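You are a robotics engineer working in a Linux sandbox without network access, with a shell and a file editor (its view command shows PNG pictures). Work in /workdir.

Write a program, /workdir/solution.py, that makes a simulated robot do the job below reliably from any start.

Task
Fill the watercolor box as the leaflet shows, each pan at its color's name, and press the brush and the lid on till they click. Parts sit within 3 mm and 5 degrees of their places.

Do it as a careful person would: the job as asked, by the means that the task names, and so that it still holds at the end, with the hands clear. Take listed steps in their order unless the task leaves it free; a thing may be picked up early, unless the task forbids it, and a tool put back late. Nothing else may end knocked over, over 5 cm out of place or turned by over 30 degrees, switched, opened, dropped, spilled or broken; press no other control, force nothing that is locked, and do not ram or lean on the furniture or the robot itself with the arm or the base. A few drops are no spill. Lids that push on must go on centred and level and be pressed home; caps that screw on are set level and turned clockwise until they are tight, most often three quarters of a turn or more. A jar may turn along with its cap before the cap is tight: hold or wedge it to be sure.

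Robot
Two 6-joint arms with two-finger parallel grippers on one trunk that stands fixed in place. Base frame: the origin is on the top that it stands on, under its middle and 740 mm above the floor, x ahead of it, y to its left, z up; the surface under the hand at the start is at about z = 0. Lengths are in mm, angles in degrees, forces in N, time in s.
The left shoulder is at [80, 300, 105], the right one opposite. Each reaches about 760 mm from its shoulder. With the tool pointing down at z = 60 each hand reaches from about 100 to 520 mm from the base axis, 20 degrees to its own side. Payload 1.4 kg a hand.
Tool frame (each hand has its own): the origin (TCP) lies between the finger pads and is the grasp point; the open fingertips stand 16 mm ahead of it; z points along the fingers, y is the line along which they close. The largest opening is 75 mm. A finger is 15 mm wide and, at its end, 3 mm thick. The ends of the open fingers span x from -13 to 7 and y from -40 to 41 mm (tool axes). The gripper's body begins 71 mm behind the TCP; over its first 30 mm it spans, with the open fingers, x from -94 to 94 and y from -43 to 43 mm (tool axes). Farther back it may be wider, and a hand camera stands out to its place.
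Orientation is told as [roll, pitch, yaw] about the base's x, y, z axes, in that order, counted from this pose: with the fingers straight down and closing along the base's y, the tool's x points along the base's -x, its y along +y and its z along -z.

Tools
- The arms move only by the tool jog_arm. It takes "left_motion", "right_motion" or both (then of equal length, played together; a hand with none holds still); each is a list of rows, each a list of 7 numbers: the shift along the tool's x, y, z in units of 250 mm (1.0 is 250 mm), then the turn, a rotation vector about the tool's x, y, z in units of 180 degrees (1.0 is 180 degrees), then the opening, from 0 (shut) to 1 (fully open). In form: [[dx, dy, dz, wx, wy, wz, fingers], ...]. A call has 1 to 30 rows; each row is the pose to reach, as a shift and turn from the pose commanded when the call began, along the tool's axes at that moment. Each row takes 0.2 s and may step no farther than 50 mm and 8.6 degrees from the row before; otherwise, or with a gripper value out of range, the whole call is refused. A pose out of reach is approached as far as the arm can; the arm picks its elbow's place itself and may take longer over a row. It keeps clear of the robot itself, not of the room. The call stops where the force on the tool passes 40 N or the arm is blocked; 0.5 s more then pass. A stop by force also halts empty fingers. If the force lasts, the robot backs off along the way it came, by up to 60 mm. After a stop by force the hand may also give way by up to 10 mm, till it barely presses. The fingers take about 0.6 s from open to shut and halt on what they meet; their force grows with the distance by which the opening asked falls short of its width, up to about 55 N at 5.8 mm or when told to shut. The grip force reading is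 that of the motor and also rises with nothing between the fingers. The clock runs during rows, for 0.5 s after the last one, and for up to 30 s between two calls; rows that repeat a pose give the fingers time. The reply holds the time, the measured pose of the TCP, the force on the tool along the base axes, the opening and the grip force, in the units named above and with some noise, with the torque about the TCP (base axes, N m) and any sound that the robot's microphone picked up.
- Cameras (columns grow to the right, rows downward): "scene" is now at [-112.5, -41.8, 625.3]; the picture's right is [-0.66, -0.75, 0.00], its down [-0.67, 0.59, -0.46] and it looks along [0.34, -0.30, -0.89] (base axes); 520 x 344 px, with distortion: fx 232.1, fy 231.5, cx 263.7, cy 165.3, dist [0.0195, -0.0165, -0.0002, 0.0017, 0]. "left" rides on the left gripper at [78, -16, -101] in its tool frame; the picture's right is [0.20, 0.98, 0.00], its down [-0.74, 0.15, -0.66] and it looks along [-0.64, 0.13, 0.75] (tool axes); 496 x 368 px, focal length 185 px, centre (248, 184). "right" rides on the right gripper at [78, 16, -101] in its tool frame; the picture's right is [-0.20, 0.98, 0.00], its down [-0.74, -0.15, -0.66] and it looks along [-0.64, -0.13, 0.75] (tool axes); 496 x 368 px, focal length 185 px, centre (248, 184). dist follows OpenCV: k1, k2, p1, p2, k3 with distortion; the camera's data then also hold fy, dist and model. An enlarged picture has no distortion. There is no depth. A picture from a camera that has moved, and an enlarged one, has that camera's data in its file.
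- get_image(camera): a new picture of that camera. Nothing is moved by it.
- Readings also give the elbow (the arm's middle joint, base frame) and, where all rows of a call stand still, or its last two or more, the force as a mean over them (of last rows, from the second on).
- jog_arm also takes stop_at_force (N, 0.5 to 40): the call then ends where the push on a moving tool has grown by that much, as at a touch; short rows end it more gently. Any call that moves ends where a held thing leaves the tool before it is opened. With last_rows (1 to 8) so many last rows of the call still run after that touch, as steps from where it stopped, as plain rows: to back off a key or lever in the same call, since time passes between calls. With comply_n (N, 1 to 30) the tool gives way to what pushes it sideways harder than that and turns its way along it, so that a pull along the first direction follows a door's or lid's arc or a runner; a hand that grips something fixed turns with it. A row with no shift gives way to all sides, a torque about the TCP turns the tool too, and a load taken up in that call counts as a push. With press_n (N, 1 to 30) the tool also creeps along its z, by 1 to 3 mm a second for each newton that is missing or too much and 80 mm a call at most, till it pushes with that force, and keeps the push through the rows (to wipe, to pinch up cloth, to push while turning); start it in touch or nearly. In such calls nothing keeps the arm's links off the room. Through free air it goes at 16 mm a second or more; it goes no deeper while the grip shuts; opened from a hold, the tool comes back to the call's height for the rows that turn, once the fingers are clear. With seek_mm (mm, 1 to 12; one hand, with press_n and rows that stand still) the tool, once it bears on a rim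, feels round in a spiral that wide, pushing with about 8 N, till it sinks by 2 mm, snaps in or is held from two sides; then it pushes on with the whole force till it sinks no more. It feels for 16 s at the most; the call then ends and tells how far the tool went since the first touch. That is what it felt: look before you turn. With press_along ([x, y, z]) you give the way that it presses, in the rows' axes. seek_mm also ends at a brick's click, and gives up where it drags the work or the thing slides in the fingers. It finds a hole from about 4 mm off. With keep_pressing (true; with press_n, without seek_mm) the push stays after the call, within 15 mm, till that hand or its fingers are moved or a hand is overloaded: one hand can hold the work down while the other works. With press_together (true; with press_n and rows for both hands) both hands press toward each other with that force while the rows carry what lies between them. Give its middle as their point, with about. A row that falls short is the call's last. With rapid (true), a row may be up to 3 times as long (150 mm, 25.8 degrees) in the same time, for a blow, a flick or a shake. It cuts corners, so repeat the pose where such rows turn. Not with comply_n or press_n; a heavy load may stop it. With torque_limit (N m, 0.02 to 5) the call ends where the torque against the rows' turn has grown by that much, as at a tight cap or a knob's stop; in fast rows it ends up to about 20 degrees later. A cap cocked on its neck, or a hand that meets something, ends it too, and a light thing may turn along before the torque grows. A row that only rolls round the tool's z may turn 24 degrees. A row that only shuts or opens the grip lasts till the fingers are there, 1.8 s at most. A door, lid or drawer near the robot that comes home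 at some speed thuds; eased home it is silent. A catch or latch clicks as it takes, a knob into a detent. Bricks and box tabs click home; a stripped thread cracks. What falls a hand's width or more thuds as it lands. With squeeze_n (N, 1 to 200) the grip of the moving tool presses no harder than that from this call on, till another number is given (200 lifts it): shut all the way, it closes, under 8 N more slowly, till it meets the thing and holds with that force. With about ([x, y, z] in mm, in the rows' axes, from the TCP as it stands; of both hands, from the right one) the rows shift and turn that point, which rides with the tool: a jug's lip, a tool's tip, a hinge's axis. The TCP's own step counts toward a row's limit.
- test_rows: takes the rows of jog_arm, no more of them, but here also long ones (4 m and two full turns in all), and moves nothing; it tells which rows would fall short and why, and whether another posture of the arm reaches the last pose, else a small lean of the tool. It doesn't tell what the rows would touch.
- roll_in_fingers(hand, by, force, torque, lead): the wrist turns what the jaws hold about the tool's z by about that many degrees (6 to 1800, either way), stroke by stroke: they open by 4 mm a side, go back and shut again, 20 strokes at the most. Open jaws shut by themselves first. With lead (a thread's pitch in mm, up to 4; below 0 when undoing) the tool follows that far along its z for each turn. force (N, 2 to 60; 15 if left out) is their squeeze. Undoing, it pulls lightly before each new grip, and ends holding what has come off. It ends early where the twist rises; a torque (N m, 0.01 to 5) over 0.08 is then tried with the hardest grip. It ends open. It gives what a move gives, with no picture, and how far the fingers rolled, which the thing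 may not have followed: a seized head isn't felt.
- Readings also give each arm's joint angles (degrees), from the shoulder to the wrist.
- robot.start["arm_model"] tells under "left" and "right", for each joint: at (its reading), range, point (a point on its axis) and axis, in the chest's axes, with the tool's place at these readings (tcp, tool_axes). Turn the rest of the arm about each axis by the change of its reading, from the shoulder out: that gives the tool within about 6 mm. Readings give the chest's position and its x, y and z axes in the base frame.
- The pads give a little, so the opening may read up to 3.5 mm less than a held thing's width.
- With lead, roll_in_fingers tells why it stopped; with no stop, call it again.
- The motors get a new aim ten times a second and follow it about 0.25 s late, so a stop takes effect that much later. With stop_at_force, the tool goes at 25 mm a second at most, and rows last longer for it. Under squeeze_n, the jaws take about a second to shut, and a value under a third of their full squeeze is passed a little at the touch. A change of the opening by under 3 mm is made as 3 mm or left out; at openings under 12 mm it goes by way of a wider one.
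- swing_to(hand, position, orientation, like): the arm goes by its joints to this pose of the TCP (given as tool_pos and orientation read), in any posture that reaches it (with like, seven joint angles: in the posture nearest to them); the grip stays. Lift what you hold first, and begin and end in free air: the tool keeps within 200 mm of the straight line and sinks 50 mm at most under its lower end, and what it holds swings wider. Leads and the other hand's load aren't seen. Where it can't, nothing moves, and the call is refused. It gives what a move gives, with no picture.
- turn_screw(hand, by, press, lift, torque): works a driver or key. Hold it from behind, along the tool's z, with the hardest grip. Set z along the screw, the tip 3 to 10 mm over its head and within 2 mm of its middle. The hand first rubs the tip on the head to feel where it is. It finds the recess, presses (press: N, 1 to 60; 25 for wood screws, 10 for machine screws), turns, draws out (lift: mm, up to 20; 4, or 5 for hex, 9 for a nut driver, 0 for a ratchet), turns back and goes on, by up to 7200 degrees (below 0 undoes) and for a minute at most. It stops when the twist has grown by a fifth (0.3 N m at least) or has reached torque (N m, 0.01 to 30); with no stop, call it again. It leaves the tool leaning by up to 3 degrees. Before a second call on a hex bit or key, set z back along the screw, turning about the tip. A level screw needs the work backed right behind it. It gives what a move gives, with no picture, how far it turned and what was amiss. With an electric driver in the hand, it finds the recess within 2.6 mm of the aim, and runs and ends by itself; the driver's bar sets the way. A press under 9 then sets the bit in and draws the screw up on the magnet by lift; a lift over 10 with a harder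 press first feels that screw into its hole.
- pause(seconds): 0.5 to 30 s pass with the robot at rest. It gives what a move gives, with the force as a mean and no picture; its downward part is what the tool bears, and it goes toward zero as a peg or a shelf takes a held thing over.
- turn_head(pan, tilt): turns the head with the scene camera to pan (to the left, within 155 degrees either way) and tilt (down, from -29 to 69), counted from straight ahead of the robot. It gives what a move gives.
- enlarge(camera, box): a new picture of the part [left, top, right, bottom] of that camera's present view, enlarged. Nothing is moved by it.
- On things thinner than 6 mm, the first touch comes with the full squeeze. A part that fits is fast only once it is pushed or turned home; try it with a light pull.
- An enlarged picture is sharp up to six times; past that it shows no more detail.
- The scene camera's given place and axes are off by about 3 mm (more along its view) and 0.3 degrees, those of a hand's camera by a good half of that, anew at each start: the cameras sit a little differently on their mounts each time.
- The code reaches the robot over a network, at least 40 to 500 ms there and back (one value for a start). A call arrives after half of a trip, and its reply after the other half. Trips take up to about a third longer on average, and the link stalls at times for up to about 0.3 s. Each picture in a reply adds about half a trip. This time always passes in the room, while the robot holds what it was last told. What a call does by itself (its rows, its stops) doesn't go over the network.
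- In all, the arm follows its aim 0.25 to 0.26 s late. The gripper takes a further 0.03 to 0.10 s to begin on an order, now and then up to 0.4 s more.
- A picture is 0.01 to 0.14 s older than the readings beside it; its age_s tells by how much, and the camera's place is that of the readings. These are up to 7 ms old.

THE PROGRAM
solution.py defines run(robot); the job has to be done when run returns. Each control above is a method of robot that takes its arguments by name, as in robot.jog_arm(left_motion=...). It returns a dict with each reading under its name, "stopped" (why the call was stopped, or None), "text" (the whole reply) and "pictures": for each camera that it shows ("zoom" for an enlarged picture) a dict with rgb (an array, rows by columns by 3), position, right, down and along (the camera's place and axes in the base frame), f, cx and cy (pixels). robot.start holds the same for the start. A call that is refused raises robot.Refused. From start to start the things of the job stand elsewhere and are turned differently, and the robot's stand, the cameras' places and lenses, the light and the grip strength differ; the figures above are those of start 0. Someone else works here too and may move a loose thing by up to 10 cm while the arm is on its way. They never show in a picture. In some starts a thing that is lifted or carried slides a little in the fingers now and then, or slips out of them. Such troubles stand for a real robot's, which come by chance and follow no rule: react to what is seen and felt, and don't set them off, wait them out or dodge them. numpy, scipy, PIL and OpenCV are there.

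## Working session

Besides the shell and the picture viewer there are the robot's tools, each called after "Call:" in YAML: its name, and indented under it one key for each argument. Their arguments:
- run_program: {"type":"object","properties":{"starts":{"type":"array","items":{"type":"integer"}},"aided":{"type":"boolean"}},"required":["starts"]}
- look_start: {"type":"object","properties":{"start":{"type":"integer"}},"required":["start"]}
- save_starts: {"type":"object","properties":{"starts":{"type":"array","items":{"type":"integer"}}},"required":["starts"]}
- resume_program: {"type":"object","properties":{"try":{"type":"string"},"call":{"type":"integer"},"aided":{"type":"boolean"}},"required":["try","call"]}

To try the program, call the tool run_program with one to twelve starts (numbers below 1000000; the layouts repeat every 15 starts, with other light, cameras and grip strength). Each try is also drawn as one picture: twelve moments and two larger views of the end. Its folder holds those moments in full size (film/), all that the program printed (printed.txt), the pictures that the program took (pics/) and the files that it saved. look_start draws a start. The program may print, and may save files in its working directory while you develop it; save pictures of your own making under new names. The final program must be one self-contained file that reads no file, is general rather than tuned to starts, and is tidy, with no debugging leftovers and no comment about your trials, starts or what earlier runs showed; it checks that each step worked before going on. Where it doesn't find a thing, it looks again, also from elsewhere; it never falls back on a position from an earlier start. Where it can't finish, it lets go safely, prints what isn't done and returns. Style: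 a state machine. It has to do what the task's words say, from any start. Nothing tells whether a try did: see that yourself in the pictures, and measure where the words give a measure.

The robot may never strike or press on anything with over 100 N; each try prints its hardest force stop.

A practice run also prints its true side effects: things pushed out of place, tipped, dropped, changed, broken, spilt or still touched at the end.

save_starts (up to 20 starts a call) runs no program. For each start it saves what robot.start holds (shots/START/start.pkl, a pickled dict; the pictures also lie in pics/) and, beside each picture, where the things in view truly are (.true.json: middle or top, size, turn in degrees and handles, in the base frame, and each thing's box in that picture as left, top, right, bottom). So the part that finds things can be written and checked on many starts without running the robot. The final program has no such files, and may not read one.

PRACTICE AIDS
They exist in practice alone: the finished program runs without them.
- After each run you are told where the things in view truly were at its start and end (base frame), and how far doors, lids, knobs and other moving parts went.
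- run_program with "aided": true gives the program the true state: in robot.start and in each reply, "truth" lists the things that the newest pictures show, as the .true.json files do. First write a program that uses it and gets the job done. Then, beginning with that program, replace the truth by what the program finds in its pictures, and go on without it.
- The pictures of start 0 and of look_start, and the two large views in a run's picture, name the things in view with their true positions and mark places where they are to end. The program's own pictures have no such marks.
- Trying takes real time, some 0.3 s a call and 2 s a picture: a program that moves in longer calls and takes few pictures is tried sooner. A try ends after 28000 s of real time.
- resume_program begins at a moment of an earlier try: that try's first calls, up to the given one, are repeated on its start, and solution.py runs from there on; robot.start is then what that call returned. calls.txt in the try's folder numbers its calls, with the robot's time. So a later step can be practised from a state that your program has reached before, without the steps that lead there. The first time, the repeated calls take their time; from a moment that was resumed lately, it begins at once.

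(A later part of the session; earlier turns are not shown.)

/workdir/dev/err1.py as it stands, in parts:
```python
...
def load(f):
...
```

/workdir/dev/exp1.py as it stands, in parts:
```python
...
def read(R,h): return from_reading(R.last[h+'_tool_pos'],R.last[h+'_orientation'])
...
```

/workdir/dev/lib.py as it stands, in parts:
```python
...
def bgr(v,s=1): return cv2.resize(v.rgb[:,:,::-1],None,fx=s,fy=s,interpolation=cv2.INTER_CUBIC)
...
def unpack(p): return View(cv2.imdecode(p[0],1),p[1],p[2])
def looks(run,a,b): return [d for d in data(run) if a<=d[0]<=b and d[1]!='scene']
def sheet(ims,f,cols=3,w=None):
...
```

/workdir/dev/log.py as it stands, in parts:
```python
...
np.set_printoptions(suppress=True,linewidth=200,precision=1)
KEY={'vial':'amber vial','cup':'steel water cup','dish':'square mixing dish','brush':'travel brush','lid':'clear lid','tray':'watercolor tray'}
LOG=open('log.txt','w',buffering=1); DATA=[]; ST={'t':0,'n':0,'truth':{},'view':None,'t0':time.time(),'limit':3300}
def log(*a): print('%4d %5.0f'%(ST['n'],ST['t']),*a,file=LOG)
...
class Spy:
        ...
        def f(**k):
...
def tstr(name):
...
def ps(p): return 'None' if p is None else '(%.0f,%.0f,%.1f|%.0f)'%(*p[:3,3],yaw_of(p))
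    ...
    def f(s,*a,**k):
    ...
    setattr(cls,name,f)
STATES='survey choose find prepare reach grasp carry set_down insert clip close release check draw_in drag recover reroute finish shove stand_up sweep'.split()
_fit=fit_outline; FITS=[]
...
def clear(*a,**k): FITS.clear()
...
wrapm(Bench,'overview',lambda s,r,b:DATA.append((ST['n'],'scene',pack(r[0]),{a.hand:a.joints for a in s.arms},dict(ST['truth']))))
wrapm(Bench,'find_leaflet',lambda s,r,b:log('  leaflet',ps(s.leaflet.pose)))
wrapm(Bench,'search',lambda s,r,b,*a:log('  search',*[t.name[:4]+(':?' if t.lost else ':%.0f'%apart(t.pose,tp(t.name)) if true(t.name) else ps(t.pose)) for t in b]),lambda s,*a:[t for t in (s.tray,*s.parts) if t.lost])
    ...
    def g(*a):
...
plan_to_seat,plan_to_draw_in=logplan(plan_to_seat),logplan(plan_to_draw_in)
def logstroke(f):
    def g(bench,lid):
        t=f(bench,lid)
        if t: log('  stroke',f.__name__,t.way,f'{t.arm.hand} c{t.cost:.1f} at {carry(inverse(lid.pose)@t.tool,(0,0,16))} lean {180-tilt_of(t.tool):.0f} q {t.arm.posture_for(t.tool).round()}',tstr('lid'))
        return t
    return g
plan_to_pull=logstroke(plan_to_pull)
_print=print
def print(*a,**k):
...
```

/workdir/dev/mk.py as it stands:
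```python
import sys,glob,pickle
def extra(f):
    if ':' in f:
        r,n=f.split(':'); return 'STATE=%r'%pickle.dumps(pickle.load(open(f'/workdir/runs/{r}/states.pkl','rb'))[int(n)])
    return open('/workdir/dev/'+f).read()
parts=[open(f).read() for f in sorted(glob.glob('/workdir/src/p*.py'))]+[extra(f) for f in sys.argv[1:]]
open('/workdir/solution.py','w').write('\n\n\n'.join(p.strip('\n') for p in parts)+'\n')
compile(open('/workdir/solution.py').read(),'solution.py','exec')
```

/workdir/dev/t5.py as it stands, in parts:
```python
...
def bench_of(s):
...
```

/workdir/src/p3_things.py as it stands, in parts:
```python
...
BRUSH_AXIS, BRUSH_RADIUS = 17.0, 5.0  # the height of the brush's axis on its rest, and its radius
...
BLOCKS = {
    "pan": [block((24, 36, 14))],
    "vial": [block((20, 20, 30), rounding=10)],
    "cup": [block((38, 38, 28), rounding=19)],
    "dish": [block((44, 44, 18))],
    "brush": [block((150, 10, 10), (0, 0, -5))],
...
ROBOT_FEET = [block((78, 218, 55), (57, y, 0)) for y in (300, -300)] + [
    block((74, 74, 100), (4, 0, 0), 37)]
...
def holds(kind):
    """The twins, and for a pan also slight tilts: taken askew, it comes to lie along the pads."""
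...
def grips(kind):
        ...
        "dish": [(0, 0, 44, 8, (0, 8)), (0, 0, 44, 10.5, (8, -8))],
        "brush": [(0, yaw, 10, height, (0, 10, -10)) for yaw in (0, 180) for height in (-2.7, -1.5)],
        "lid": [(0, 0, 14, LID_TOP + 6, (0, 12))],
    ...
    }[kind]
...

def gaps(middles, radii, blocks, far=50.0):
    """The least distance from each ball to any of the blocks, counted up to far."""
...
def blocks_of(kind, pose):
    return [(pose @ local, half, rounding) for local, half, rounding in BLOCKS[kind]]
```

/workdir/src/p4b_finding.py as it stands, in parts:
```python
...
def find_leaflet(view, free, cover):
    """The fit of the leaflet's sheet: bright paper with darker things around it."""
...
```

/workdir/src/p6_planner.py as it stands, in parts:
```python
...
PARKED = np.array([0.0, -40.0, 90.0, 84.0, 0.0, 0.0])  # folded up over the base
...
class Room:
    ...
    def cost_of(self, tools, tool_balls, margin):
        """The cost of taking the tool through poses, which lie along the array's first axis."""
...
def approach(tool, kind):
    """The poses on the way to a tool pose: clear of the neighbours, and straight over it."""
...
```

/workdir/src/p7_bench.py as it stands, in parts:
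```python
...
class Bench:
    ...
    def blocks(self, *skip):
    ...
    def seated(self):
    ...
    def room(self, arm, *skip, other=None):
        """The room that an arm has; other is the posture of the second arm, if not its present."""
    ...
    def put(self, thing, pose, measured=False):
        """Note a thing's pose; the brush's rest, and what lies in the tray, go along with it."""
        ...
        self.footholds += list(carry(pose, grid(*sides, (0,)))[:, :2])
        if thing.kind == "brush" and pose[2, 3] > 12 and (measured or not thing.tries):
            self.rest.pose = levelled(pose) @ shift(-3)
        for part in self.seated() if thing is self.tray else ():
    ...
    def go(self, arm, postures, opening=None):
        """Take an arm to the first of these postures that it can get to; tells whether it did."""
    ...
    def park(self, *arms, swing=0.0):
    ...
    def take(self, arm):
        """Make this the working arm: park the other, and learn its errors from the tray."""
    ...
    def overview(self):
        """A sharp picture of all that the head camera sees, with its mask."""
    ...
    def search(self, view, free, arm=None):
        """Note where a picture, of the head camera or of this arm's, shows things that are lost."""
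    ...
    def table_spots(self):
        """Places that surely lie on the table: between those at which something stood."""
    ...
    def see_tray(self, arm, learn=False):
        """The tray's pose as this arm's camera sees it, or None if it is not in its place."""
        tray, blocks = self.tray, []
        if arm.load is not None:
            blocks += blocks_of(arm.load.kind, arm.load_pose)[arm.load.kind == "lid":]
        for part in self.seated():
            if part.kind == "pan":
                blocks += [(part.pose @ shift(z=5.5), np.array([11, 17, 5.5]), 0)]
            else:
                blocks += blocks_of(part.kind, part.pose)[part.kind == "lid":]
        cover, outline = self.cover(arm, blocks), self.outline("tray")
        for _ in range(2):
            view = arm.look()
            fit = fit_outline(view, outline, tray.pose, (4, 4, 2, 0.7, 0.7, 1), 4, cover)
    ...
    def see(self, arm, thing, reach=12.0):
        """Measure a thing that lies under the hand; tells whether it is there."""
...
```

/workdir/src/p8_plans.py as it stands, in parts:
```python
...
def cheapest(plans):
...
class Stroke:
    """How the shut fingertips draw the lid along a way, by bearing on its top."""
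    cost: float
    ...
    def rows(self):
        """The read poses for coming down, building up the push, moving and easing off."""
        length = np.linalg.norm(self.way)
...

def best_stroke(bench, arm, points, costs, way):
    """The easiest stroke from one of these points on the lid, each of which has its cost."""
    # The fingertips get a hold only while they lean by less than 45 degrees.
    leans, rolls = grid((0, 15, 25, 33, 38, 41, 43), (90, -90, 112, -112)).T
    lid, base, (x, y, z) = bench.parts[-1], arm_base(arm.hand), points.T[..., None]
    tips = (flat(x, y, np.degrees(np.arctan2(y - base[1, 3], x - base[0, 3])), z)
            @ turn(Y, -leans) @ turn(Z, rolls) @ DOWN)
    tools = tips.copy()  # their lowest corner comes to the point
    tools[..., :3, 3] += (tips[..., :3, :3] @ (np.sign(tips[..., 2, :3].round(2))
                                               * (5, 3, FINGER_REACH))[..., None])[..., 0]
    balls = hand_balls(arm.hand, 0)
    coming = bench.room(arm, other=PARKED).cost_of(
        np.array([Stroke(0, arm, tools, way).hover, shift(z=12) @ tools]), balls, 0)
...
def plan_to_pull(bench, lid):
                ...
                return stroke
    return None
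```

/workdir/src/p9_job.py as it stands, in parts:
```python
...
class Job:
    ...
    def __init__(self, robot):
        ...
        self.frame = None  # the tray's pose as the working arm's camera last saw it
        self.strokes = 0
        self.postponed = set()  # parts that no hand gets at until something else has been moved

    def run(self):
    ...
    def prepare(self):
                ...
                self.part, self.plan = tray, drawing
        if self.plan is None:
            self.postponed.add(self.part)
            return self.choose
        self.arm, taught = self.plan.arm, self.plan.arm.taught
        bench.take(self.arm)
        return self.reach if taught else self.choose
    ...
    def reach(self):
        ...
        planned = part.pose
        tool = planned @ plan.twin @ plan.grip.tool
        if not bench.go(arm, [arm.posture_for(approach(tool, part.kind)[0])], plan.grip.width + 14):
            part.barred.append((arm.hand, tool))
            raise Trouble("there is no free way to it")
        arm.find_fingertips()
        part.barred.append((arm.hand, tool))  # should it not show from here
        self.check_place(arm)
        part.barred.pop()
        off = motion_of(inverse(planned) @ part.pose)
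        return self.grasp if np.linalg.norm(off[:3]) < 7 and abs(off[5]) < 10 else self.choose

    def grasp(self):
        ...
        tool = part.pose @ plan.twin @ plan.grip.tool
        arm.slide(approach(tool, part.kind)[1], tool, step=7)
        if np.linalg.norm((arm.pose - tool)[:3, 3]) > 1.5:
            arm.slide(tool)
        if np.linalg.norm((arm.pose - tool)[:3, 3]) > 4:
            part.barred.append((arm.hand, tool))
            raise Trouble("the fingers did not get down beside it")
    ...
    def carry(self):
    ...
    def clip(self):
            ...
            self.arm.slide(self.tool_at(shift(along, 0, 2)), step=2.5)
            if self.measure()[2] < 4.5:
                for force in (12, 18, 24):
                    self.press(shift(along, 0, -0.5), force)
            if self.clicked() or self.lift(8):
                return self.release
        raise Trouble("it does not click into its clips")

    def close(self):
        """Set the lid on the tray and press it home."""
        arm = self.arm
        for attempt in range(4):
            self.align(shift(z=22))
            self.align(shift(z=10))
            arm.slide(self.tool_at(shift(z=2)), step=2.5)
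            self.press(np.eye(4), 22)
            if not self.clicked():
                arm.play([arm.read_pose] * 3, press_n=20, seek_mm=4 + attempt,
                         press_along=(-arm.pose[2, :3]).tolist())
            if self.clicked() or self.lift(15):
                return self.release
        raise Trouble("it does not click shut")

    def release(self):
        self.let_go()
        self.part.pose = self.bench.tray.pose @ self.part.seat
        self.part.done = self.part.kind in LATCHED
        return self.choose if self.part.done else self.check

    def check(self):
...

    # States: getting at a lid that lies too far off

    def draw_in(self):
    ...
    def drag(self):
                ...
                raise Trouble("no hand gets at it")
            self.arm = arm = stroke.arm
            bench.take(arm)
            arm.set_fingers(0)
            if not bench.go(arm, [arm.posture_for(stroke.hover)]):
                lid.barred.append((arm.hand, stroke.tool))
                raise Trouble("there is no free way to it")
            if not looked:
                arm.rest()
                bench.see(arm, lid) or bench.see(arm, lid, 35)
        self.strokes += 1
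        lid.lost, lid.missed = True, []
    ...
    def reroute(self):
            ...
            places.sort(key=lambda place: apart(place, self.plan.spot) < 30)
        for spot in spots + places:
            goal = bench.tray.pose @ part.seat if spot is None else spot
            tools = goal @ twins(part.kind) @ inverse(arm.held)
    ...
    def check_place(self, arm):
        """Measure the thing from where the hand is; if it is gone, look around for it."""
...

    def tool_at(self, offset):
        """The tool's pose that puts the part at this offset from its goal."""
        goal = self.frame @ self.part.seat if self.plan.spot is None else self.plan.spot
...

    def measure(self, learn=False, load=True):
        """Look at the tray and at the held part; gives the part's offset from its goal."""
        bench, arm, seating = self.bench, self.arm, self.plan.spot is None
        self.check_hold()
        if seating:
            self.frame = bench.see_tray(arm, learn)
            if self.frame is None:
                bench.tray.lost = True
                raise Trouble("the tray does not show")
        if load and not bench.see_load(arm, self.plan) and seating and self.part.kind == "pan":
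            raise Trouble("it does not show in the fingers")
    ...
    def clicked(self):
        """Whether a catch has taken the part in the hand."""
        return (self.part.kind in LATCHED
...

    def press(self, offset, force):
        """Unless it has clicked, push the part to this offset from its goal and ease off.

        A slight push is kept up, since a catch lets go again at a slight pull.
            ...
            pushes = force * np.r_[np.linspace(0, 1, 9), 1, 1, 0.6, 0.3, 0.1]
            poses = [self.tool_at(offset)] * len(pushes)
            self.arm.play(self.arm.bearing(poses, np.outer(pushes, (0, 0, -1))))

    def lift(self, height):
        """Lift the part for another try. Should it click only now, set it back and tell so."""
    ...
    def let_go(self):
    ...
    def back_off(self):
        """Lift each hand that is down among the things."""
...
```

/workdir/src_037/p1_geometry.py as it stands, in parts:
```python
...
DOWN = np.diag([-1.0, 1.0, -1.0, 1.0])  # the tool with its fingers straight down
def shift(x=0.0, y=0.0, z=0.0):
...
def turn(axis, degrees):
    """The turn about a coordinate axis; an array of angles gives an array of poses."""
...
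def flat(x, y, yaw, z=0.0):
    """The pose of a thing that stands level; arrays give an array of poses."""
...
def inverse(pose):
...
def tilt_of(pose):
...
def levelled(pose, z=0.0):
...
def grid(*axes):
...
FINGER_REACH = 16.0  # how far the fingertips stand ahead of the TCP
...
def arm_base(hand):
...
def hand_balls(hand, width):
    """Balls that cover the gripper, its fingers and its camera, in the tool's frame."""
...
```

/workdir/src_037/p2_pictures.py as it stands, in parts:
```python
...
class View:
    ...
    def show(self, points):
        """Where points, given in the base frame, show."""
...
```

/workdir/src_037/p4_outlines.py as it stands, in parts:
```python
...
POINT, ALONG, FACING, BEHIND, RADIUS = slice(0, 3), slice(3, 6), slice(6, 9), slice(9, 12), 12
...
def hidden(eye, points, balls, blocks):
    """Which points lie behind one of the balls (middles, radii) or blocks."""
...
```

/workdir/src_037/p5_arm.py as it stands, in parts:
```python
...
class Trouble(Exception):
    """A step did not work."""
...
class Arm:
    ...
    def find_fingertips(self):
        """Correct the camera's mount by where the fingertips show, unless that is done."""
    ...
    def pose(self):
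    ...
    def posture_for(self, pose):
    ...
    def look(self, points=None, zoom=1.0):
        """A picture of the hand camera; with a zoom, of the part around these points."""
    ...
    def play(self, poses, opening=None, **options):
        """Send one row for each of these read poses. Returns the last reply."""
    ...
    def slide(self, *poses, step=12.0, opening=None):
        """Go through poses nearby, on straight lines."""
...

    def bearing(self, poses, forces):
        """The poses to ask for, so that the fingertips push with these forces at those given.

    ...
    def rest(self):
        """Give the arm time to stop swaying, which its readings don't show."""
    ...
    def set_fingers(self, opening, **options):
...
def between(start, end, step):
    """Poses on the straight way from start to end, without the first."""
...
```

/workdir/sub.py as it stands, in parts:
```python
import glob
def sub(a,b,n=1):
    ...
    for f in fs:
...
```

```bash
cd /workdir/dev; cat > v.py <<'EOF'
from lib import *
ims=[]
for d in looks('025_start10',40,2000):
    v=unpack(d[2])
    if v.focal>200: continue
    B=flat(495,129,10,17); px=v.show(B[:3,3]); dist=np.linalg.norm(v.camera[:3,3]-B[:3,3])
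    if v.holds(px,30) and carry(inverse(v.camera),B[:3,3])[2]>50: ims.append((dist,d[0],d[1],v,px))
ims.sort(key=lambda x:x[0]); print([(round(i[0]),i[1],i[2]) for i in ims[:12]])
out=[]
for dist,n,h,v,px in ims[:1]+ims[2:3]+ims[6:7]+ims[11:12]:
    im=bgr(v,3); x,y=(px*3).astype(int); im=cv2.copyMakeBorder(im,300,300,400,400,0); out.append(im[y:y+600,x:x+800])
sheet(out,'a.png',2)
EOF
python3 v.py
```

```text
[(285, 48, 'left'), (323, 177, 'right'), (325, 171, 'right'), (326, 173, 'right'), (326, 168, 'right'), (327, 175, 'right'), (329, 307, 'right'), (329, 301, 'right'), (329, 303, 'right'), (330, 305, 'right'), (332, 298, 'right'), (340, 181, 'right')]
```

View /workdir/pics/a.png

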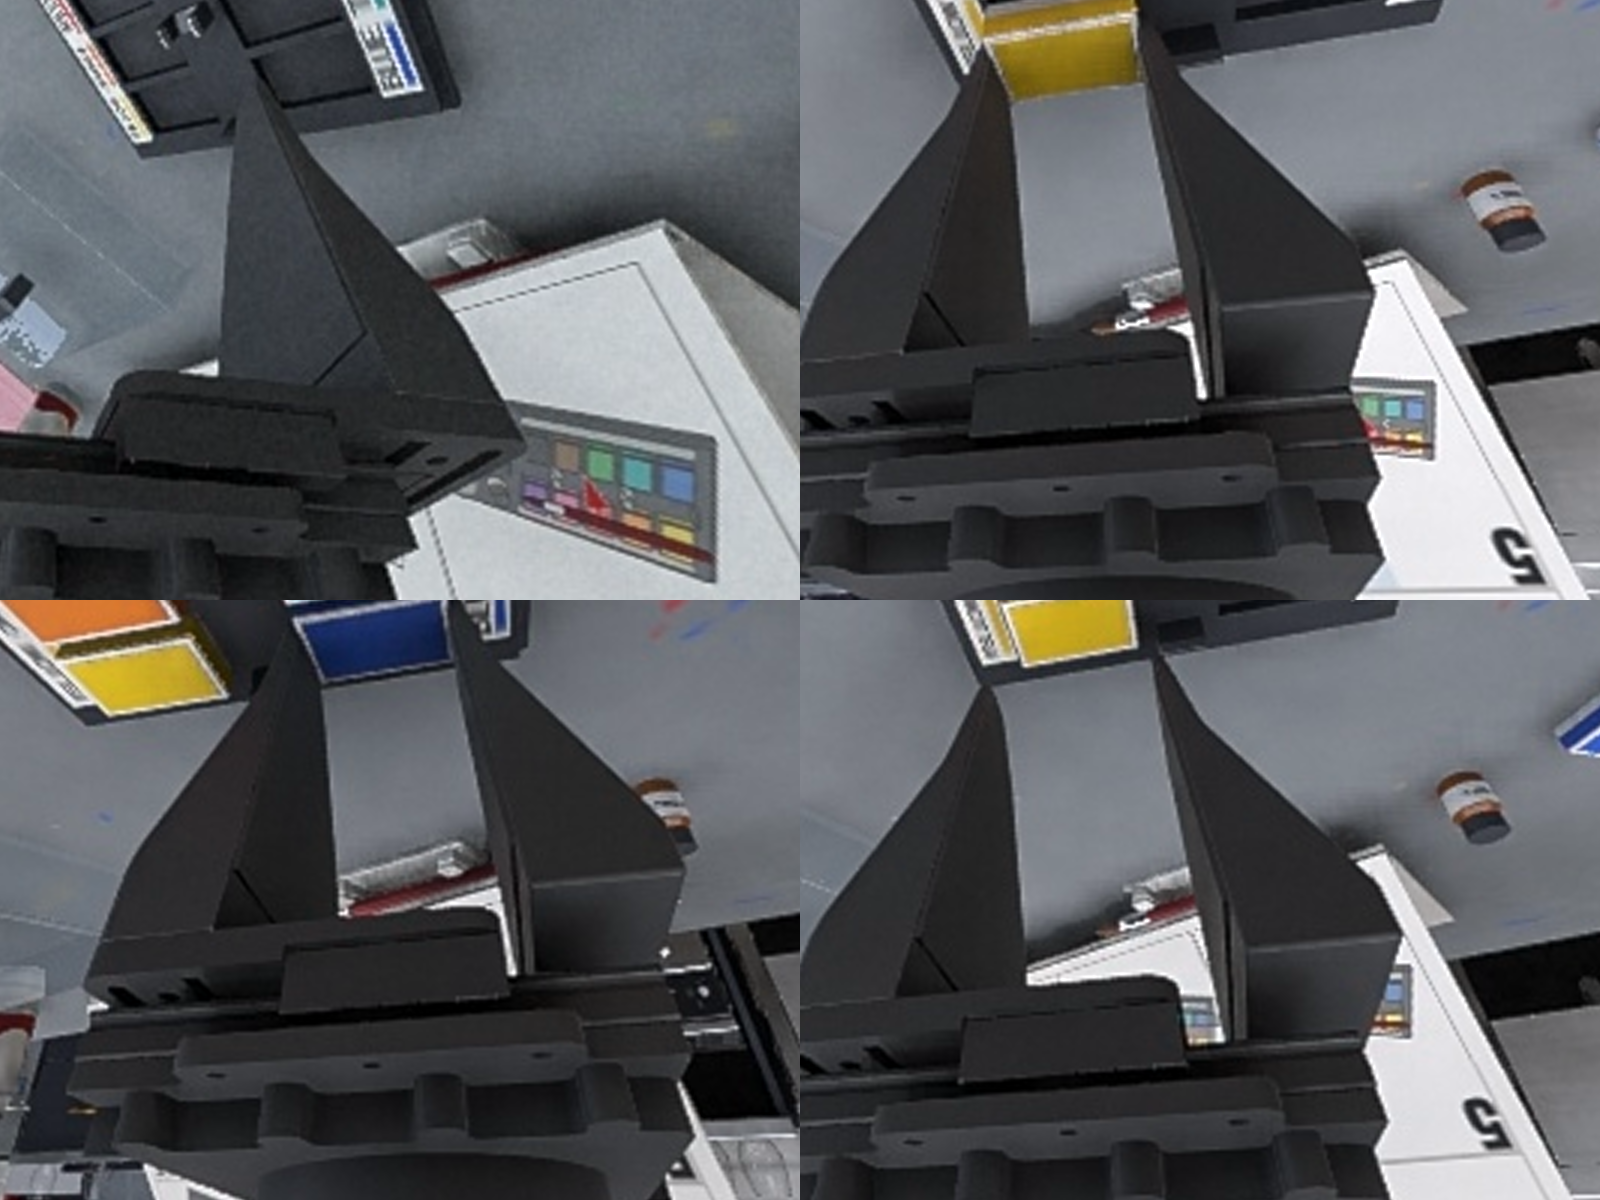

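```bash
cd /workdir/dev; sed -n 390,397p ../runs/025_start10/calls.txt; cat > x12.py <<'EOF'
def SETUP(job):
    def survey():
        b=job.bench; arm=b.arms[1]; job.part=b.parts[11]
        def shot(tag):
            arm.look(carry(arm.pose,[(0,0,10)]),3); b.robot.get_image(camera='scene'); log(tag,arm.width,arm.joints,carry(arm.pose,(0,0,16)),ST['right'],tstr('dish'))
        shot('before')
        for w in (50,46,42,38):
            arm.set_fingers(w); shot(w)
        arm.set_fingers(0,squeeze_n=40); shot('shut')
    job.survey=survey; job.finish=lambda:None
EOF
python3 mk.py log.py x12.py
```

```text
390 527.7 s enlarge
391 533.0 s jog_arm
392 533.3 s enlarge
393 534.6 s jog_arm
394 536.4 s jog_arm
395 539.1 s jog_arm
396 540.3 s jog_arm
397 541.7 s jog_arm
```

Call:
resume_program:
  try: "025_start10"
  call: 394
  aided: true

```text
start 10: the program ran to its end; ended at 552 s after 21 calls; force stops 0; side effects: wc dish is still touched; picture: runs/038_start10/film.png
truly, at the start (base frame, mm): watercolor tray middle [457.0, -87.0, 14.0], turned -108.0 degrees; yellow paint pan middle [191.0, -163.0, 7.0], turned -118.0 degrees; orange paint pan middle [185.0, -268.0, 7.0], turned 166.0 degrees; red paint pan middle [67.0, 121.0, 7.0], turned 161.0 degrees; pink paint pan middle [79.0, -27.0, 7.0], turned -107.0 degrees; purple paint pan middle [53.0, -152.0, 7.0], turned -33.0 degrees; blue paint pan middle [301.0, 85.0, 7.0], turned -42.0 degrees; teal paint pan middle [243.0, 144.0, 7.0], turned 31.0 degrees; green paint pan middle [207.0, -6.0, 7.0], turned -3.0 degrees; brown paint pan middle [279.0, -102.0, 7.0], turned -76.0 degrees; black paint pan middle [122.0, 114.0, 7.0], turned -152.0 degrees; amber vial middle [358.0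, 113.0, 15.0], turned -35.0 degrees; steel water cup middle [271.0, -18.0, 14.0], turned -121.0 degrees; square mixing dish middle [197.0, 232.0, 9.0], turned 154.0 degrees; clear lid middle [752.0, 42.0, 30.0], turned 7.0 degrees; leaflet middle [588.0, 252.0, 143.0], turned 10.0 degrees
truly, at the end (base frame, mm): watercolor tray middle [399.0, -165.0, 14.0], turned -109.0 degrees; yellow paint pan middle [462.0, -79.0, 15.0], turned -109.0 degrees; orange paint pan middle [452.0, -107.0, 15.0], turned 71.0 degrees; red paint pan middle [443.0, -134.0, 15.0], turned -109.0 degrees; pink paint pan middle [433.0, -162.0, 15.0], turned 71.0 degrees; purple paint pan middle [424.0, -189.0, 15.0], turned -109.0 degrees; black paint pan middle [365.0, -169.0, 15.0], turned -109.0 degrees; amber vial middle [415.0, -227.0, 23.0], turned -39.0 degrees; square mixing dish middle [196.0, 235.0, 23.0], turned 158.0 degrees; clear lid middle [752.0, 42.0, 30.0], turned 7.0 degrees; brush rest middle [494.0, 129.0, 8.0], turned 5.0 degrees; leaflet middle [588.0, 252.0, 143.0], turned 10.0 degrees
real 31 sim 551
```

```bash
cd /workdir/dev; cat ../runs/038_start10/log.txt | cut -c1-200; cat > v.py <<'EOF'
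from lib import *
sheet([bgr(unpack(d[2])) for d in looks('025_start10',392,392)+looks('038_start10',0,99)][:6],'a.png',3)
EOF
python3 v.py
```

```text
   6   538 before 57.8 [76.9 53.7 48.7 52.7  7.   8.9] [200.5 235.2  16.4] [-0.2, -2.0, 0.1] true [178.0, 244.0, 22.0] yaw 159.0 tilt 88 z [0.0, 44.0]
   9   541 50 49.6 [76.9 54.  48.1 52.8  7.   8.9] [201.1 236.8  16.7] [-0.6, -5.2, -0.5] true [182.0, 242.0, 22.0] yaw 159.0 tilt 89 z [0.0, 44.0]
  12   544 46 45.6 [76.8 54.  48.4 52.3  6.9  8.9] [201.5 237.6  16. ] [0.3, 2.7, 1.4] true [183.0, 242.0, 22.0] yaw 159.0 tilt 87 z [0.0, 45.0]
  15   545 42 41.8 [76.9 54.2 47.9 52.8  7.1  8.8] [201.7 237.1  16.4] [1.2, 5.6, 2.1] true [185.0, 241.0, 23.0] yaw 158.0 tilt 85 z [0.0, 45.0]
  18   548 38 37.7 [76.8 53.9 48.5 52.3  6.9  8.8] [202.2 237.5  16.5] [-1.4, -2.1, -0.9] true [187.0, 240.0, 22.0] yaw 156.0 tilt 86 z [0.0, 45.0]
  21   551 shut 16.3 [76.8 54.  48.2 52.6  7.1  8.5] [202.4 237.   16.8] [-2.0, -6.8, -0.8] true [196.0, 235.0, 23.0] yaw 158.0 tilt 84 z [0.0, 46.0]
```

View /workdir/pics/a.png

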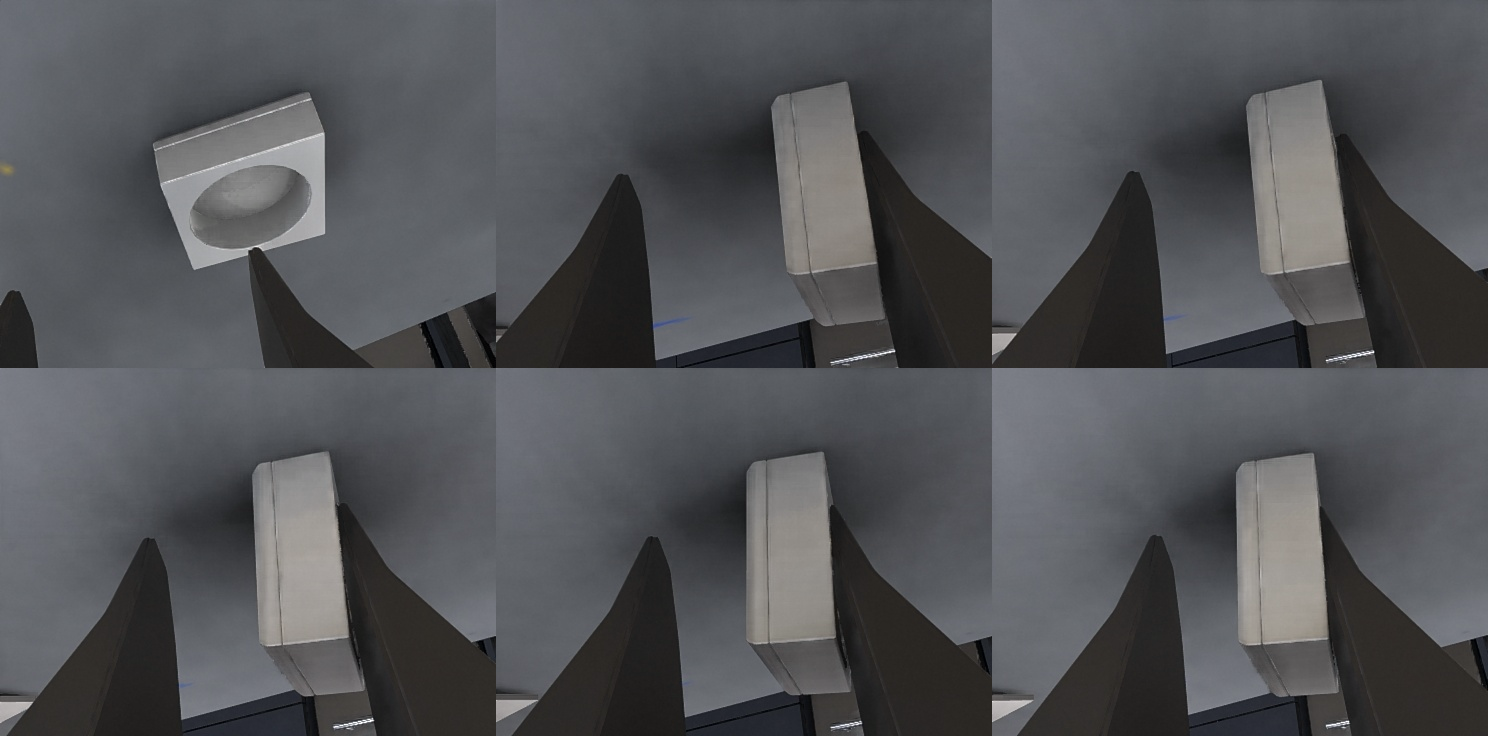

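```bash
cd /workdir; grep -h "leaflet (" runs/0{25,37}*/log.txt | awk '{printf "%s ", $4}'; echo; PYTHONPATH=. python3 - <<'EOF'
from sub import sub
# tray edges hidden by seated parts are sorted out once
sub('''        tray, blocks = self.tray, []
        if arm.load is not None:
            blocks += blocks_of(arm.load.kind, arm.load_pose)[arm.load.kind == "lid":]
        for part in self.seated():
            if part.kind == "pan":
                blocks += [(part.pose @ shift(z=5.5), np.array([11, 17, 5.5]), 0)]
            else:
                blocks += blocks_of(part.kind, part.pose)[part.kind == "lid":]
        cover, outline = self.cover(arm, blocks), self.outline("tray")
        for _ in range(2):
''','''        tray, load, outline = self.tray, arm.load, self.outline("tray")
        cover = self.cover(arm, opaque(load.kind, arm.load_pose) if load is not None else ())
        inside = [block for part in self.seated() for block in opaque(part.kind, part.seat)]
        eye = (inverse(tray.pose) @ arm.pose @ arm.mount)[:3, 3]
        outline = outline[~hidden(eye, outline[:, POINT], None, inside)]
        for _ in range(2):
''')
sub('''    return [(pose @ local, half, rounding) for local, half, rounding in BLOCKS[kind]]
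''','''    return [(pose @ local, half, rounding) for local, half, rounding in BLOCKS[kind]]


def opaque(kind, pose):
    """The blocks of a thing that hide what is behind them, but not a pan's own rim."""
    if kind == "pan":
        return [(pose @ shift(z=5.5), np.array([11, 17, 5.5]), 0)]
    return blocks_of(kind, pose)[kind == "lid":]
''')
sub('''cover = self.cover(arm, opaque(load.kind, arm.load_pose) if load is not None else ())''',
'''cover = self.cover(arm, blocks_of(load.kind, arm.load_pose)[load.kind == "lid":]
                           if load is not None else ())''')
# settle before going down
sub('''    def bearing(self, poses, forces):
''','''    def arrive(self, pose, tolerance):
        """Go to a pose nearby, and make up for stopping short; gives how far off the hand is."""
        for _ in range(3):
            self.slide(pose, step=7)
            off = np.linalg.norm((self.pose - pose)[:3, 3])
            if off < tolerance:
                break
        return off

    def bearing(self, poses, forces):
''')
sub('''        arm.slide(approach(tool, part.kind)[1], tool, step=7)
        if np.linalg.norm((arm.pose - tool)[:3, 3]) > 1.5:
            arm.slide(tool)
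        if np.linalg.norm((arm.pose - tool)[:3, 3]) > 4:
''','''        if arm.arrive(approach(tool, part.kind)[1], 2.5) > 5 or arm.arrive(tool, 1.7) > 4:
''')
sub('''        tool = planned @ plan.twin @ plan.grip.tool
        if not bench.go(arm, [arm.posture_for(approach(tool, part.kind)[0])], plan.grip.width + 14):
            part.barred.append((arm.hand, tool))
            raise Trouble("there is no free way to it")
        arm.find_fingertips()
        part.barred.append((arm.hand, tool))  # should it not show from here
        self.check_place(arm)
''','''        tool = planned @ plan.twin @ plan.grip.tool
        lookout = approach(tool, part.kind)[0]
        part.barred.append((arm.hand, tool))  # should there be no way, or nothing show from there
        if not bench.go(arm, [arm.posture_for(lookout)], plan.grip.width + 14):
            raise Trouble("there is no free way to it")
        if np.linalg.norm((arm.pose - lookout)[:3, 3]) > 10:
            arm.slide(lookout, step=7)
        arm.find_fingertips()
        self.check_place(arm)
''')
# brush
sub('''            if self.measure()[2] < 4.5:
                for force in (12, 18, 24):
                    self.press(shift(along, 0, -0.5), force)
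            if self.clicked() or self.lift(8):
                return self.release
        raise Trouble("it does not click into its clips")
''','''            if self.measure()[2] < 4.5:
                for force in (12, 18):
                    self.press(self.tool_at(shift(along, 0, -0.5)), force)
                if not self.clicked() and self.measure()[2] < 3.5:
                    return self.tamp
            if self.clicked() or self.lift(8):
                return self.release
        raise Trouble("it does not go down into its clips")

    def tamp(self):
        """Leave the brush lying in its clips, and press on its back with the shut fingertips."""
        bench, arm, part, plan = self.bench, self.arm, self.part, self.plan
        self.let_go()
        part.pose = bench.tray.pose @ part.seat
        arm.set_fingers(0)
        tool = plan.goal_twin @ shift(z=BRUSH_RADIUS) @ DOWN @ shift(z=-FINGER_REACH)
        for force in (12, 18, 24):
            for _ in range(2):
                arm.arrive(shift(z=6) @ self.frame @ part.seat @ tool, 0.8)
                self.frame = self.tray_frame()
            arm.slide(self.frame @ part.seat @ tool, step=2.5)
            self.press(self.frame @ part.seat @ tool, force)
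            part.done = self.clicked()
            if part.done:
                self.back_off()
                return self.choose
        raise Trouble("it does not click into its clips")
''')
sub('''            self.press(np.eye(4), 22)
''','''            self.press(self.tool_at(np.eye(4)), 22)
''')
sub('''    def press(self, offset, force):
        """Unless it has clicked, push the part to this offset from its goal and ease off.
''','''    def press(self, tool, force):
        """Unless the part has clicked, push down with the tool at this pose and ease off.
''')
sub('''            poses = [self.tool_at(offset)] * len(pushes)
            self.arm.play(self.arm.bearing(poses, np.outer(pushes, (0, 0, -1))))
''','''            self.arm.play(self.arm.bearing([tool] * len(pushes), np.outer(pushes, (0, 0, -1))))
''')
sub('''        if seating:
            self.frame = bench.see_tray(arm, learn)
            if self.frame is None:
                bench.tray.lost = True
                raise Trouble("the tray does not show")
''','''        if seating:
            self.frame = self.tray_frame(learn)
''')
sub('''    def measure(self, learn=False, load=True):
''','''    def tray_frame(self, learn=False):
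        frame = self.bench.see_tray(self.arm, learn)
        if frame is None:
            self.bench.tray.lost = True
            raise Trouble("the tray does not show")
        return frame

    def measure(self, learn=False, load=True):
''')
sub('''"""Whether a catch has taken the part in the hand."""''','''"""Whether a catch has taken the part that is being worked on."""''')
sub('''        if thing.kind == "brush" and pose[2, 3] > 12 and (measured or not thing.tries):
''','''        on_rest = thing.kind == "brush" and abs(pose[2, 3] - BRUSH_AXIS) < 3
        if on_rest and (measured or not thing.tries):
''')
sub('''        for spot in spots + places:
''','''        for spot in spots + places + [shift(z=4) @ place for place in places]:
''')
# leaflet
sub('''def best_stroke(bench, arm, points, costs, way):
    """The easiest stroke from one of these points on the lid, each of which has its cost."""
    # The fingertips get a hold only while they lean by less than 45 degrees.
    leans, rolls = grid((0, 15, 25, 33, 38, 41, 43), (90, -90, 112, -112)).T
    lid, base, (x, y, z) = bench.parts[-1], arm_base(arm.hand), points.T[..., None]
    tips = (flat(x, y, np.degrees(np.arctan2(y - base[1, 3], x - base[0, 3])), z)
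            @ turn(Y, -leans) @ turn(Z, rolls) @ DOWN)
    tools = tips.copy()  # their lowest corner comes to the point
    tools[..., :3, 3] += (tips[..., :3, :3] @ (np.sign(tips[..., 2, :3].round(2))
                                               * (5, 3, FINGER_REACH))[..., None])[..., 0]
    balls = hand_balls(arm.hand, 0)
''','''def pointing(arm, points, leans, rolls):
    """For each point and each lean and roll, the tool's pose with its lowest corner there."""
    base, (x, y, z) = arm_base(arm.hand), points.T[..., None]
    tools = (flat(x, y, np.degrees(np.arctan2(y - base[1, 3], x - base[0, 3])), z)
             @ turn(Y, -leans) @ turn(Z, rolls) @ DOWN)
    back = np.sign(tools[..., 2, :3].round(2)) * (5, 3, FINGER_REACH)
    tools[..., :3, 3] += (tools[..., :3, :3] @ back[..., None])[..., 0]
    return tools


def best_stroke(bench, arm, points, costs, way):
    """The easiest stroke from one of these points on the lid, each of which has its cost."""
    # The fingertips get a hold only while they lean by less than 45 degrees.
    leans, rolls = grid((0, 15, 25, 33, 38, 41, 43), (90, -90, 112, -112)).T
    lid, balls = bench.parts[-1], hand_balls(arm.hand, 0)
    tools = pointing(arm, points, leans, rolls)
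''')
sub('''    """How the shut fingertips draw the lid along a way, by bearing on its top."""''','''    """How the shut fingertips move a thing along a way."""''')
sub('''        """The read poses for coming down, building up the push, moving and easing off."""''','''        """The read poses for coming down on a top, bearing on it, moving and easing off."""''')
open('src/p8_plans.py','a').write('''

def plan_to_shove(bench):
    """A stroke that pushes the leaflet back by about 30 mm, from low on its sheet; or None."""
    leaflet, strokes = levelled(bench.leaflet.pose), []
    spots, way = grid(np.arange(-160, 161, 20), (-15,), (36,)), 66 * leaflet[:3, 1]
    leans, rolls = grid((0, 15, 30, 45, 55), np.arange(-105, 106, 35)).T
    for arm in bench.arms:
        tools, balls = pointing(arm, carry(leaflet, spots), leans, rolls), hand_balls(arm.hand, 0)
        coming = np.array([Stroke(0, arm, tools, way).hover, tools, shift(*way / 5) @ tools])
        costs = (bench.room(arm, other=PARKED).cost_of(coming, balls, 1) + abs(spots[:, :1]) / 40
                 + bench.room(arm, bench.leaflet, other=PARKED).cost_of(
                     np.array([shift(*way) @ tools]), balls, 4) + (leans / 40) ** 2)
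        strokes.append(Stroke(costs.min(), arm, tools.reshape(-1, 4, 4)[costs.argmin()], way))
    return cheapest(strokes)
''')
sub('''    # States: getting at a lid that lies too far off
''','''    # States: bringing things within reach

    def shove(self):
        """Push the leaflet back a little, since the part may lie under its edge."""
        bench, stroke = self.bench, plan_to_shove(self.bench)
        self.shoved = True
        if stroke is None:
            return self.choose
        self.point_at(stroke)
        arm, pushed = stroke.arm, shift(*stroke.way) @ stroke.tool
        arm.arrive(stroke.tool, 3)
        arm.slide(pushed, step=4)
        bench.leaflet.pose = shift(*stroke.way / 2) @ levelled(bench.leaflet.pose)
        arm.slide(shift(z=15) @ stroke.tool)
        bench.park(arm)
        bench.overview()
        bench.leaflet_merit = 0.3
        bench.find_leaflet()
        self.postponed.clear()
        return self.choose
''')
sub('''            self.arm = arm = stroke.arm
            bench.take(arm)
            arm.set_fingers(0)
            if not bench.go(arm, [arm.posture_for(stroke.hover)]):
                lid.barred.append((arm.hand, stroke.tool))
                raise Trouble("there is no free way to it")
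            if not looked:
                arm.rest()
                bench.see(arm, lid) or bench.see(arm, lid, 35)
''','''            arm = stroke.arm
            self.point_at(stroke)
            if not looked:
                arm.rest()
                bench.see(arm, lid) or bench.see(arm, lid, 35)
        arm.arrive(shift(z=12) @ stroke.tool, 3)
''')
sub('''    def tool_at(self, offset):
''','''    def point_at(self, stroke):
        """Bring the shut fingers over the start of a stroke."""
        self.arm = arm = stroke.arm
        self.bench.take(arm)
        arm.set_fingers(0)
        if not self.bench.go(arm, [arm.posture_for(stroke.hover)]):
            self.part.barred.append((arm.hand, stroke.tool))
            raise Trouble("there is no free way for the fingertips")

    def tool_at(self, offset):
''')
sub('''        self.strokes = 0
''','''        self.strokes = 0
        self.shoved = False  # the leaflet has been pushed back
''')
sub('''            return None
        return self.find if self.part.lost or self.bench.tray.lost else self.prepare
''','''            return None
        propped = self.bench.leaflet.pose[2, 3] > 15  # its foot lies on something
        if self.part.lost and not self.shoved and (propped or self.part.tries > 3):
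            return self.shove
        return self.find if self.part.lost or self.bench.tray.lost else self.prepare
''')
sub('''        if self.plan is None:
            self.postponed.add(self.part)
            return self.choose
''','''        if self.plan is None:
            self.postponed.add(self.part)
            close_by = gaps(self.part.middle, 0, blocks_of("leaflet", bench.leaflet.pose)) < 35
            return self.shove if close_by and not self.shoved else self.choose
''')
s=open('dev/log.py').read()
s=s.replace("shove stand_up sweep","shove tamp stand_up sweep").replace("def g(bench,lid):\n        t=f(bench,lid)","def g(bench,*a):\n        t=f(bench,*a); lid=bench.parts[-1] if a else bench.leaflet").replace("tstr('lid'))\n        return t","tstr(lid.name))\n        return t").replace("plan_to_pull=logstroke(plan_to_pull)","plan_to_pull,plan_to_shove=logstroke(plan_to_pull),logstroke(plan_to_shove)").replace("'tray':'watercolor tray'}","'tray':'watercolor tray','leaflet':'leaflet','rest':'brush rest'}")
s=s.replace("log('  leaflet',ps(s.leaflet.pose))","log('  leaflet',ps(s.leaflet.pose),'%.2f tilt %.0f'%(s.leaflet_merit,tilt_of(s.leaflet.pose)),tstr('leaflet'))")
open('dev/log.py','w').write(s)
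EOF
cd dev; python3 mk.py; python3 lint.py | grep -v "unused local"; cat > v.py <<'EOF'
from t5 import *
B=bench_of(10); print(B.leaflet.pose)
for p in B.parts[:-2]: p.done=True
B.put(B.tray,flat(399,-165,-109)); br=B.parts[-2]; P=br.pose; br.pose=None; B.rest.pose=None
t=plan_to_shove(B); print(t.arm.hand,t.cost,carry(inverse(B.leaflet.pose)@t.tool,(0,0,16)),180-tilt_of(t.tool),t.arm.posture_for(t.tool))
L=B.leaflet.pose
for d in (15,20,25,30,35,40):
    B.leaflet.pose=levelled(L)@shift(0,d); B.put(br,P); B.bare_spots=lambda r:B.table_spots()[gaps(B.table_spots()+(0,0,2),r,B.blocks()+ROBOT_FEET)>0]
    pl=plan_to_seat(B,br,None); print(d,pl and (pl.arm.hand,pl.cost,180-tilt_of(pl.grip.tool),pl.spot is not None))
EOF
python3 v.py
```

```text
(607,141,22.7|10) (607,141,22.7|10) (490,-335,-2.1|-89) (491,-335,-2.7|-90) (500,-213,2.0|-90) (499,-214,2.7|-91) (545,178,-5.1|-1) (546,178,-5.1|-1) (529,181,1.1|-2) (529,181,1.2|-2) (493,103,-7.9|-89) (493,103,-7.9|-89) (561,191,-0.7|-1) (561,191,-0.6|-1) (548,185,-1.3|1) (548,185,-1.2|1) (439,-260,0.0|-90) (439,-260,-0.0|-90) (490,-310,-3.5|-90) (492,-310,-4.7|-90) (535,177,-0.1|-1) (535,177,-0.0|-1) (484,-245,5.9|-90) (484,-245,6.3|-91) (492,99,2.9|-91) (488,99,7.7|-90) (547,190,11.5|1) (547,190,11.6|1) (484,-292,2.8|-90) (484,-292,1.9|-91) (485,-328,2.5|-89) (486,-328,1.6|-89) 
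unused __getattr__
long 428 101 "brush": [(0, yaw, 10, height, (0, 10, -10)) for y
[[  0.99  -0.17   0.   617.49]
 [  0.17   0.99   0.   141.92]
 [  0.     0.     1.     0.  ]
 [  0.     0.     0.     1.  ]]
right 2.64897870200819 [-19.8  -10.29  39.43] 54.999999999999986 [ 33.98  54.52  67.96   2.59  -3.38 102.63]
15 ('right', np.float64(17.23375295863989), 19.99999999999997, True)
20 ('right', np.float64(17.23375295863989), 19.99999999999997, True)
25 ('right', np.float64(17.23375295863989), 19.99999999999997, True)
30 ('right', np.float64(17.23375295863989), 19.99999999999997, True)
35 ('right', np.float64(17.23375295863989), 19.99999999999997, True)
40 ('right', np.float64(17.23375295863989), 19.99999999999997, True)
```

```bash
cd /workdir; PYTHONPATH=. python3 - <<'EOF'
from sub import sub
sub("if self.part.lost and not self.shoved and (propped or self.part.tries > 3):","if self.part.pose is None and not self.shoved and (propped or self.part.tries > 3):")
sub('''[(0, yaw, 10, height, (0, 10, -10)) for yaw in (0, 180) for height in (-2.7, -1.5)]''','''[(0, yaw, 10, z, (0, 10, -10)) for yaw in (0, 180) for z in (-2.7, -1.5)]''')
EOF
cd dev; cat > x13.py <<'EOF'
def SETUP(job):
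    def survey():
        b=job.bench; arm=b.arms[1]
        arm.play(between(arm.read_pose,shift(z=60)@arm.read_pose,10),75)
        b.leaflet.pose=flat(607,141,10); b.park(*b.arms)
        pic=b.overview(); b.find_leaflet()
        for p in b.parts[:-2]: p.done=True; p.lost=False
        b.search(*pic)
        return job.choose
    job.survey=survey
EOF
python3 mk.py log.py x13.py
```

```text
(no output)
```

Call:
resume_program:
  try: "025_start10"
  call: 394
  aided: true

```text
start 10: the program ran to its end; ended at 552 s after 16 calls; force stops 0; side effects: none; picture: runs/039_start10/film.png
truly, at the start (base frame, mm): watercolor tray middle [457.0, -87.0, 14.0], turned -108.0 degrees; yellow paint pan middle [191.0, -163.0, 7.0], turned -118.0 degrees; orange paint pan middle [185.0, -268.0, 7.0], turned 166.0 degrees; red paint pan middle [67.0, 121.0, 7.0], turned 161.0 degrees; pink paint pan middle [79.0, -27.0, 7.0], turned -107.0 degrees; purple paint pan middle [53.0, -152.0, 7.0], turned -33.0 degrees; blue paint pan middle [301.0, 85.0, 7.0], turned -42.0 degrees; teal paint pan middle [243.0, 144.0, 7.0], turned 31.0 degrees; green paint pan middle [207.0, -6.0, 7.0], turned -3.0 degrees; brown paint pan middle [279.0, -102.0, 7.0], turned -76.0 degrees; black paint pan middle [122.0, 114.0, 7.0], turned -152.0 degrees; amber vial middle [358.0, 113.0, 15.0], turned -35.0 degrees; steel water cup middle [271.0, -18.0, 14.0], turned -121.0 degrees; square mixing dish middle [197.0, 232.0, 9.0], turned 154.0 degrees; clear lid middle [752.0, 42.0, 30.0], turned 7.0 degrees; leaflet middle [588.0, 252.0, 143.0], turned 10.0 degrees
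truly, at the end (base frame, mm): watercolor tray middle [399.0, -165.0, 14.0], turned -109.0 degrees; yellow paint pan middle [462.0, -79.0, 15.0], turned -109.0 degrees; orange paint pan middle [452.0, -107.0, 15.0], turned 71.0 degrees; red paint pan middle [443.0, -134.0, 15.0], turned -109.0 degrees; pink paint pan middle [433.0, -162.0, 15.0], turned 71.0 degrees; purple paint pan middle [424.0, -189.0, 15.0], turned -109.0 degrees; blue paint pan middle [403.0, -59.0, 15.0], turned -109.0 degrees; teal paint pan middle [394.0, -86.0, 15.0], turned -109.0 degrees; green paint pan middle [384.0, -114.0, 15.0], turned 71.0 degrees; brown paint pan middle [375.0, -142.0, 15.0], turned -109.0 degrees; black paint pan middle [365.0, -169.0, 15.0], turned -109.0 degrees; amber vial middle [415.0, -227.0, 23.0], turned -39.0 degrees; steel water cup middle [271.0, -18.0, 14.0], turned -121.0 degrees; square mixing dish middle [178.0, 244.0, 22.0], turned 159.0 degrees; travel brush middle [495.0, 129.0, 17.0], turned 5.0 degrees; clear lid middle [752.0, 42.0, 30.0], turned 7.0 degrees
survey: matmul: Input operand 0 does not have enough dimensions (has 0, gufunc core with signature (n?,k),(k,m?)->(n?,m?) requires 1)
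Not done: brush, lid
real 31 sim 548
```

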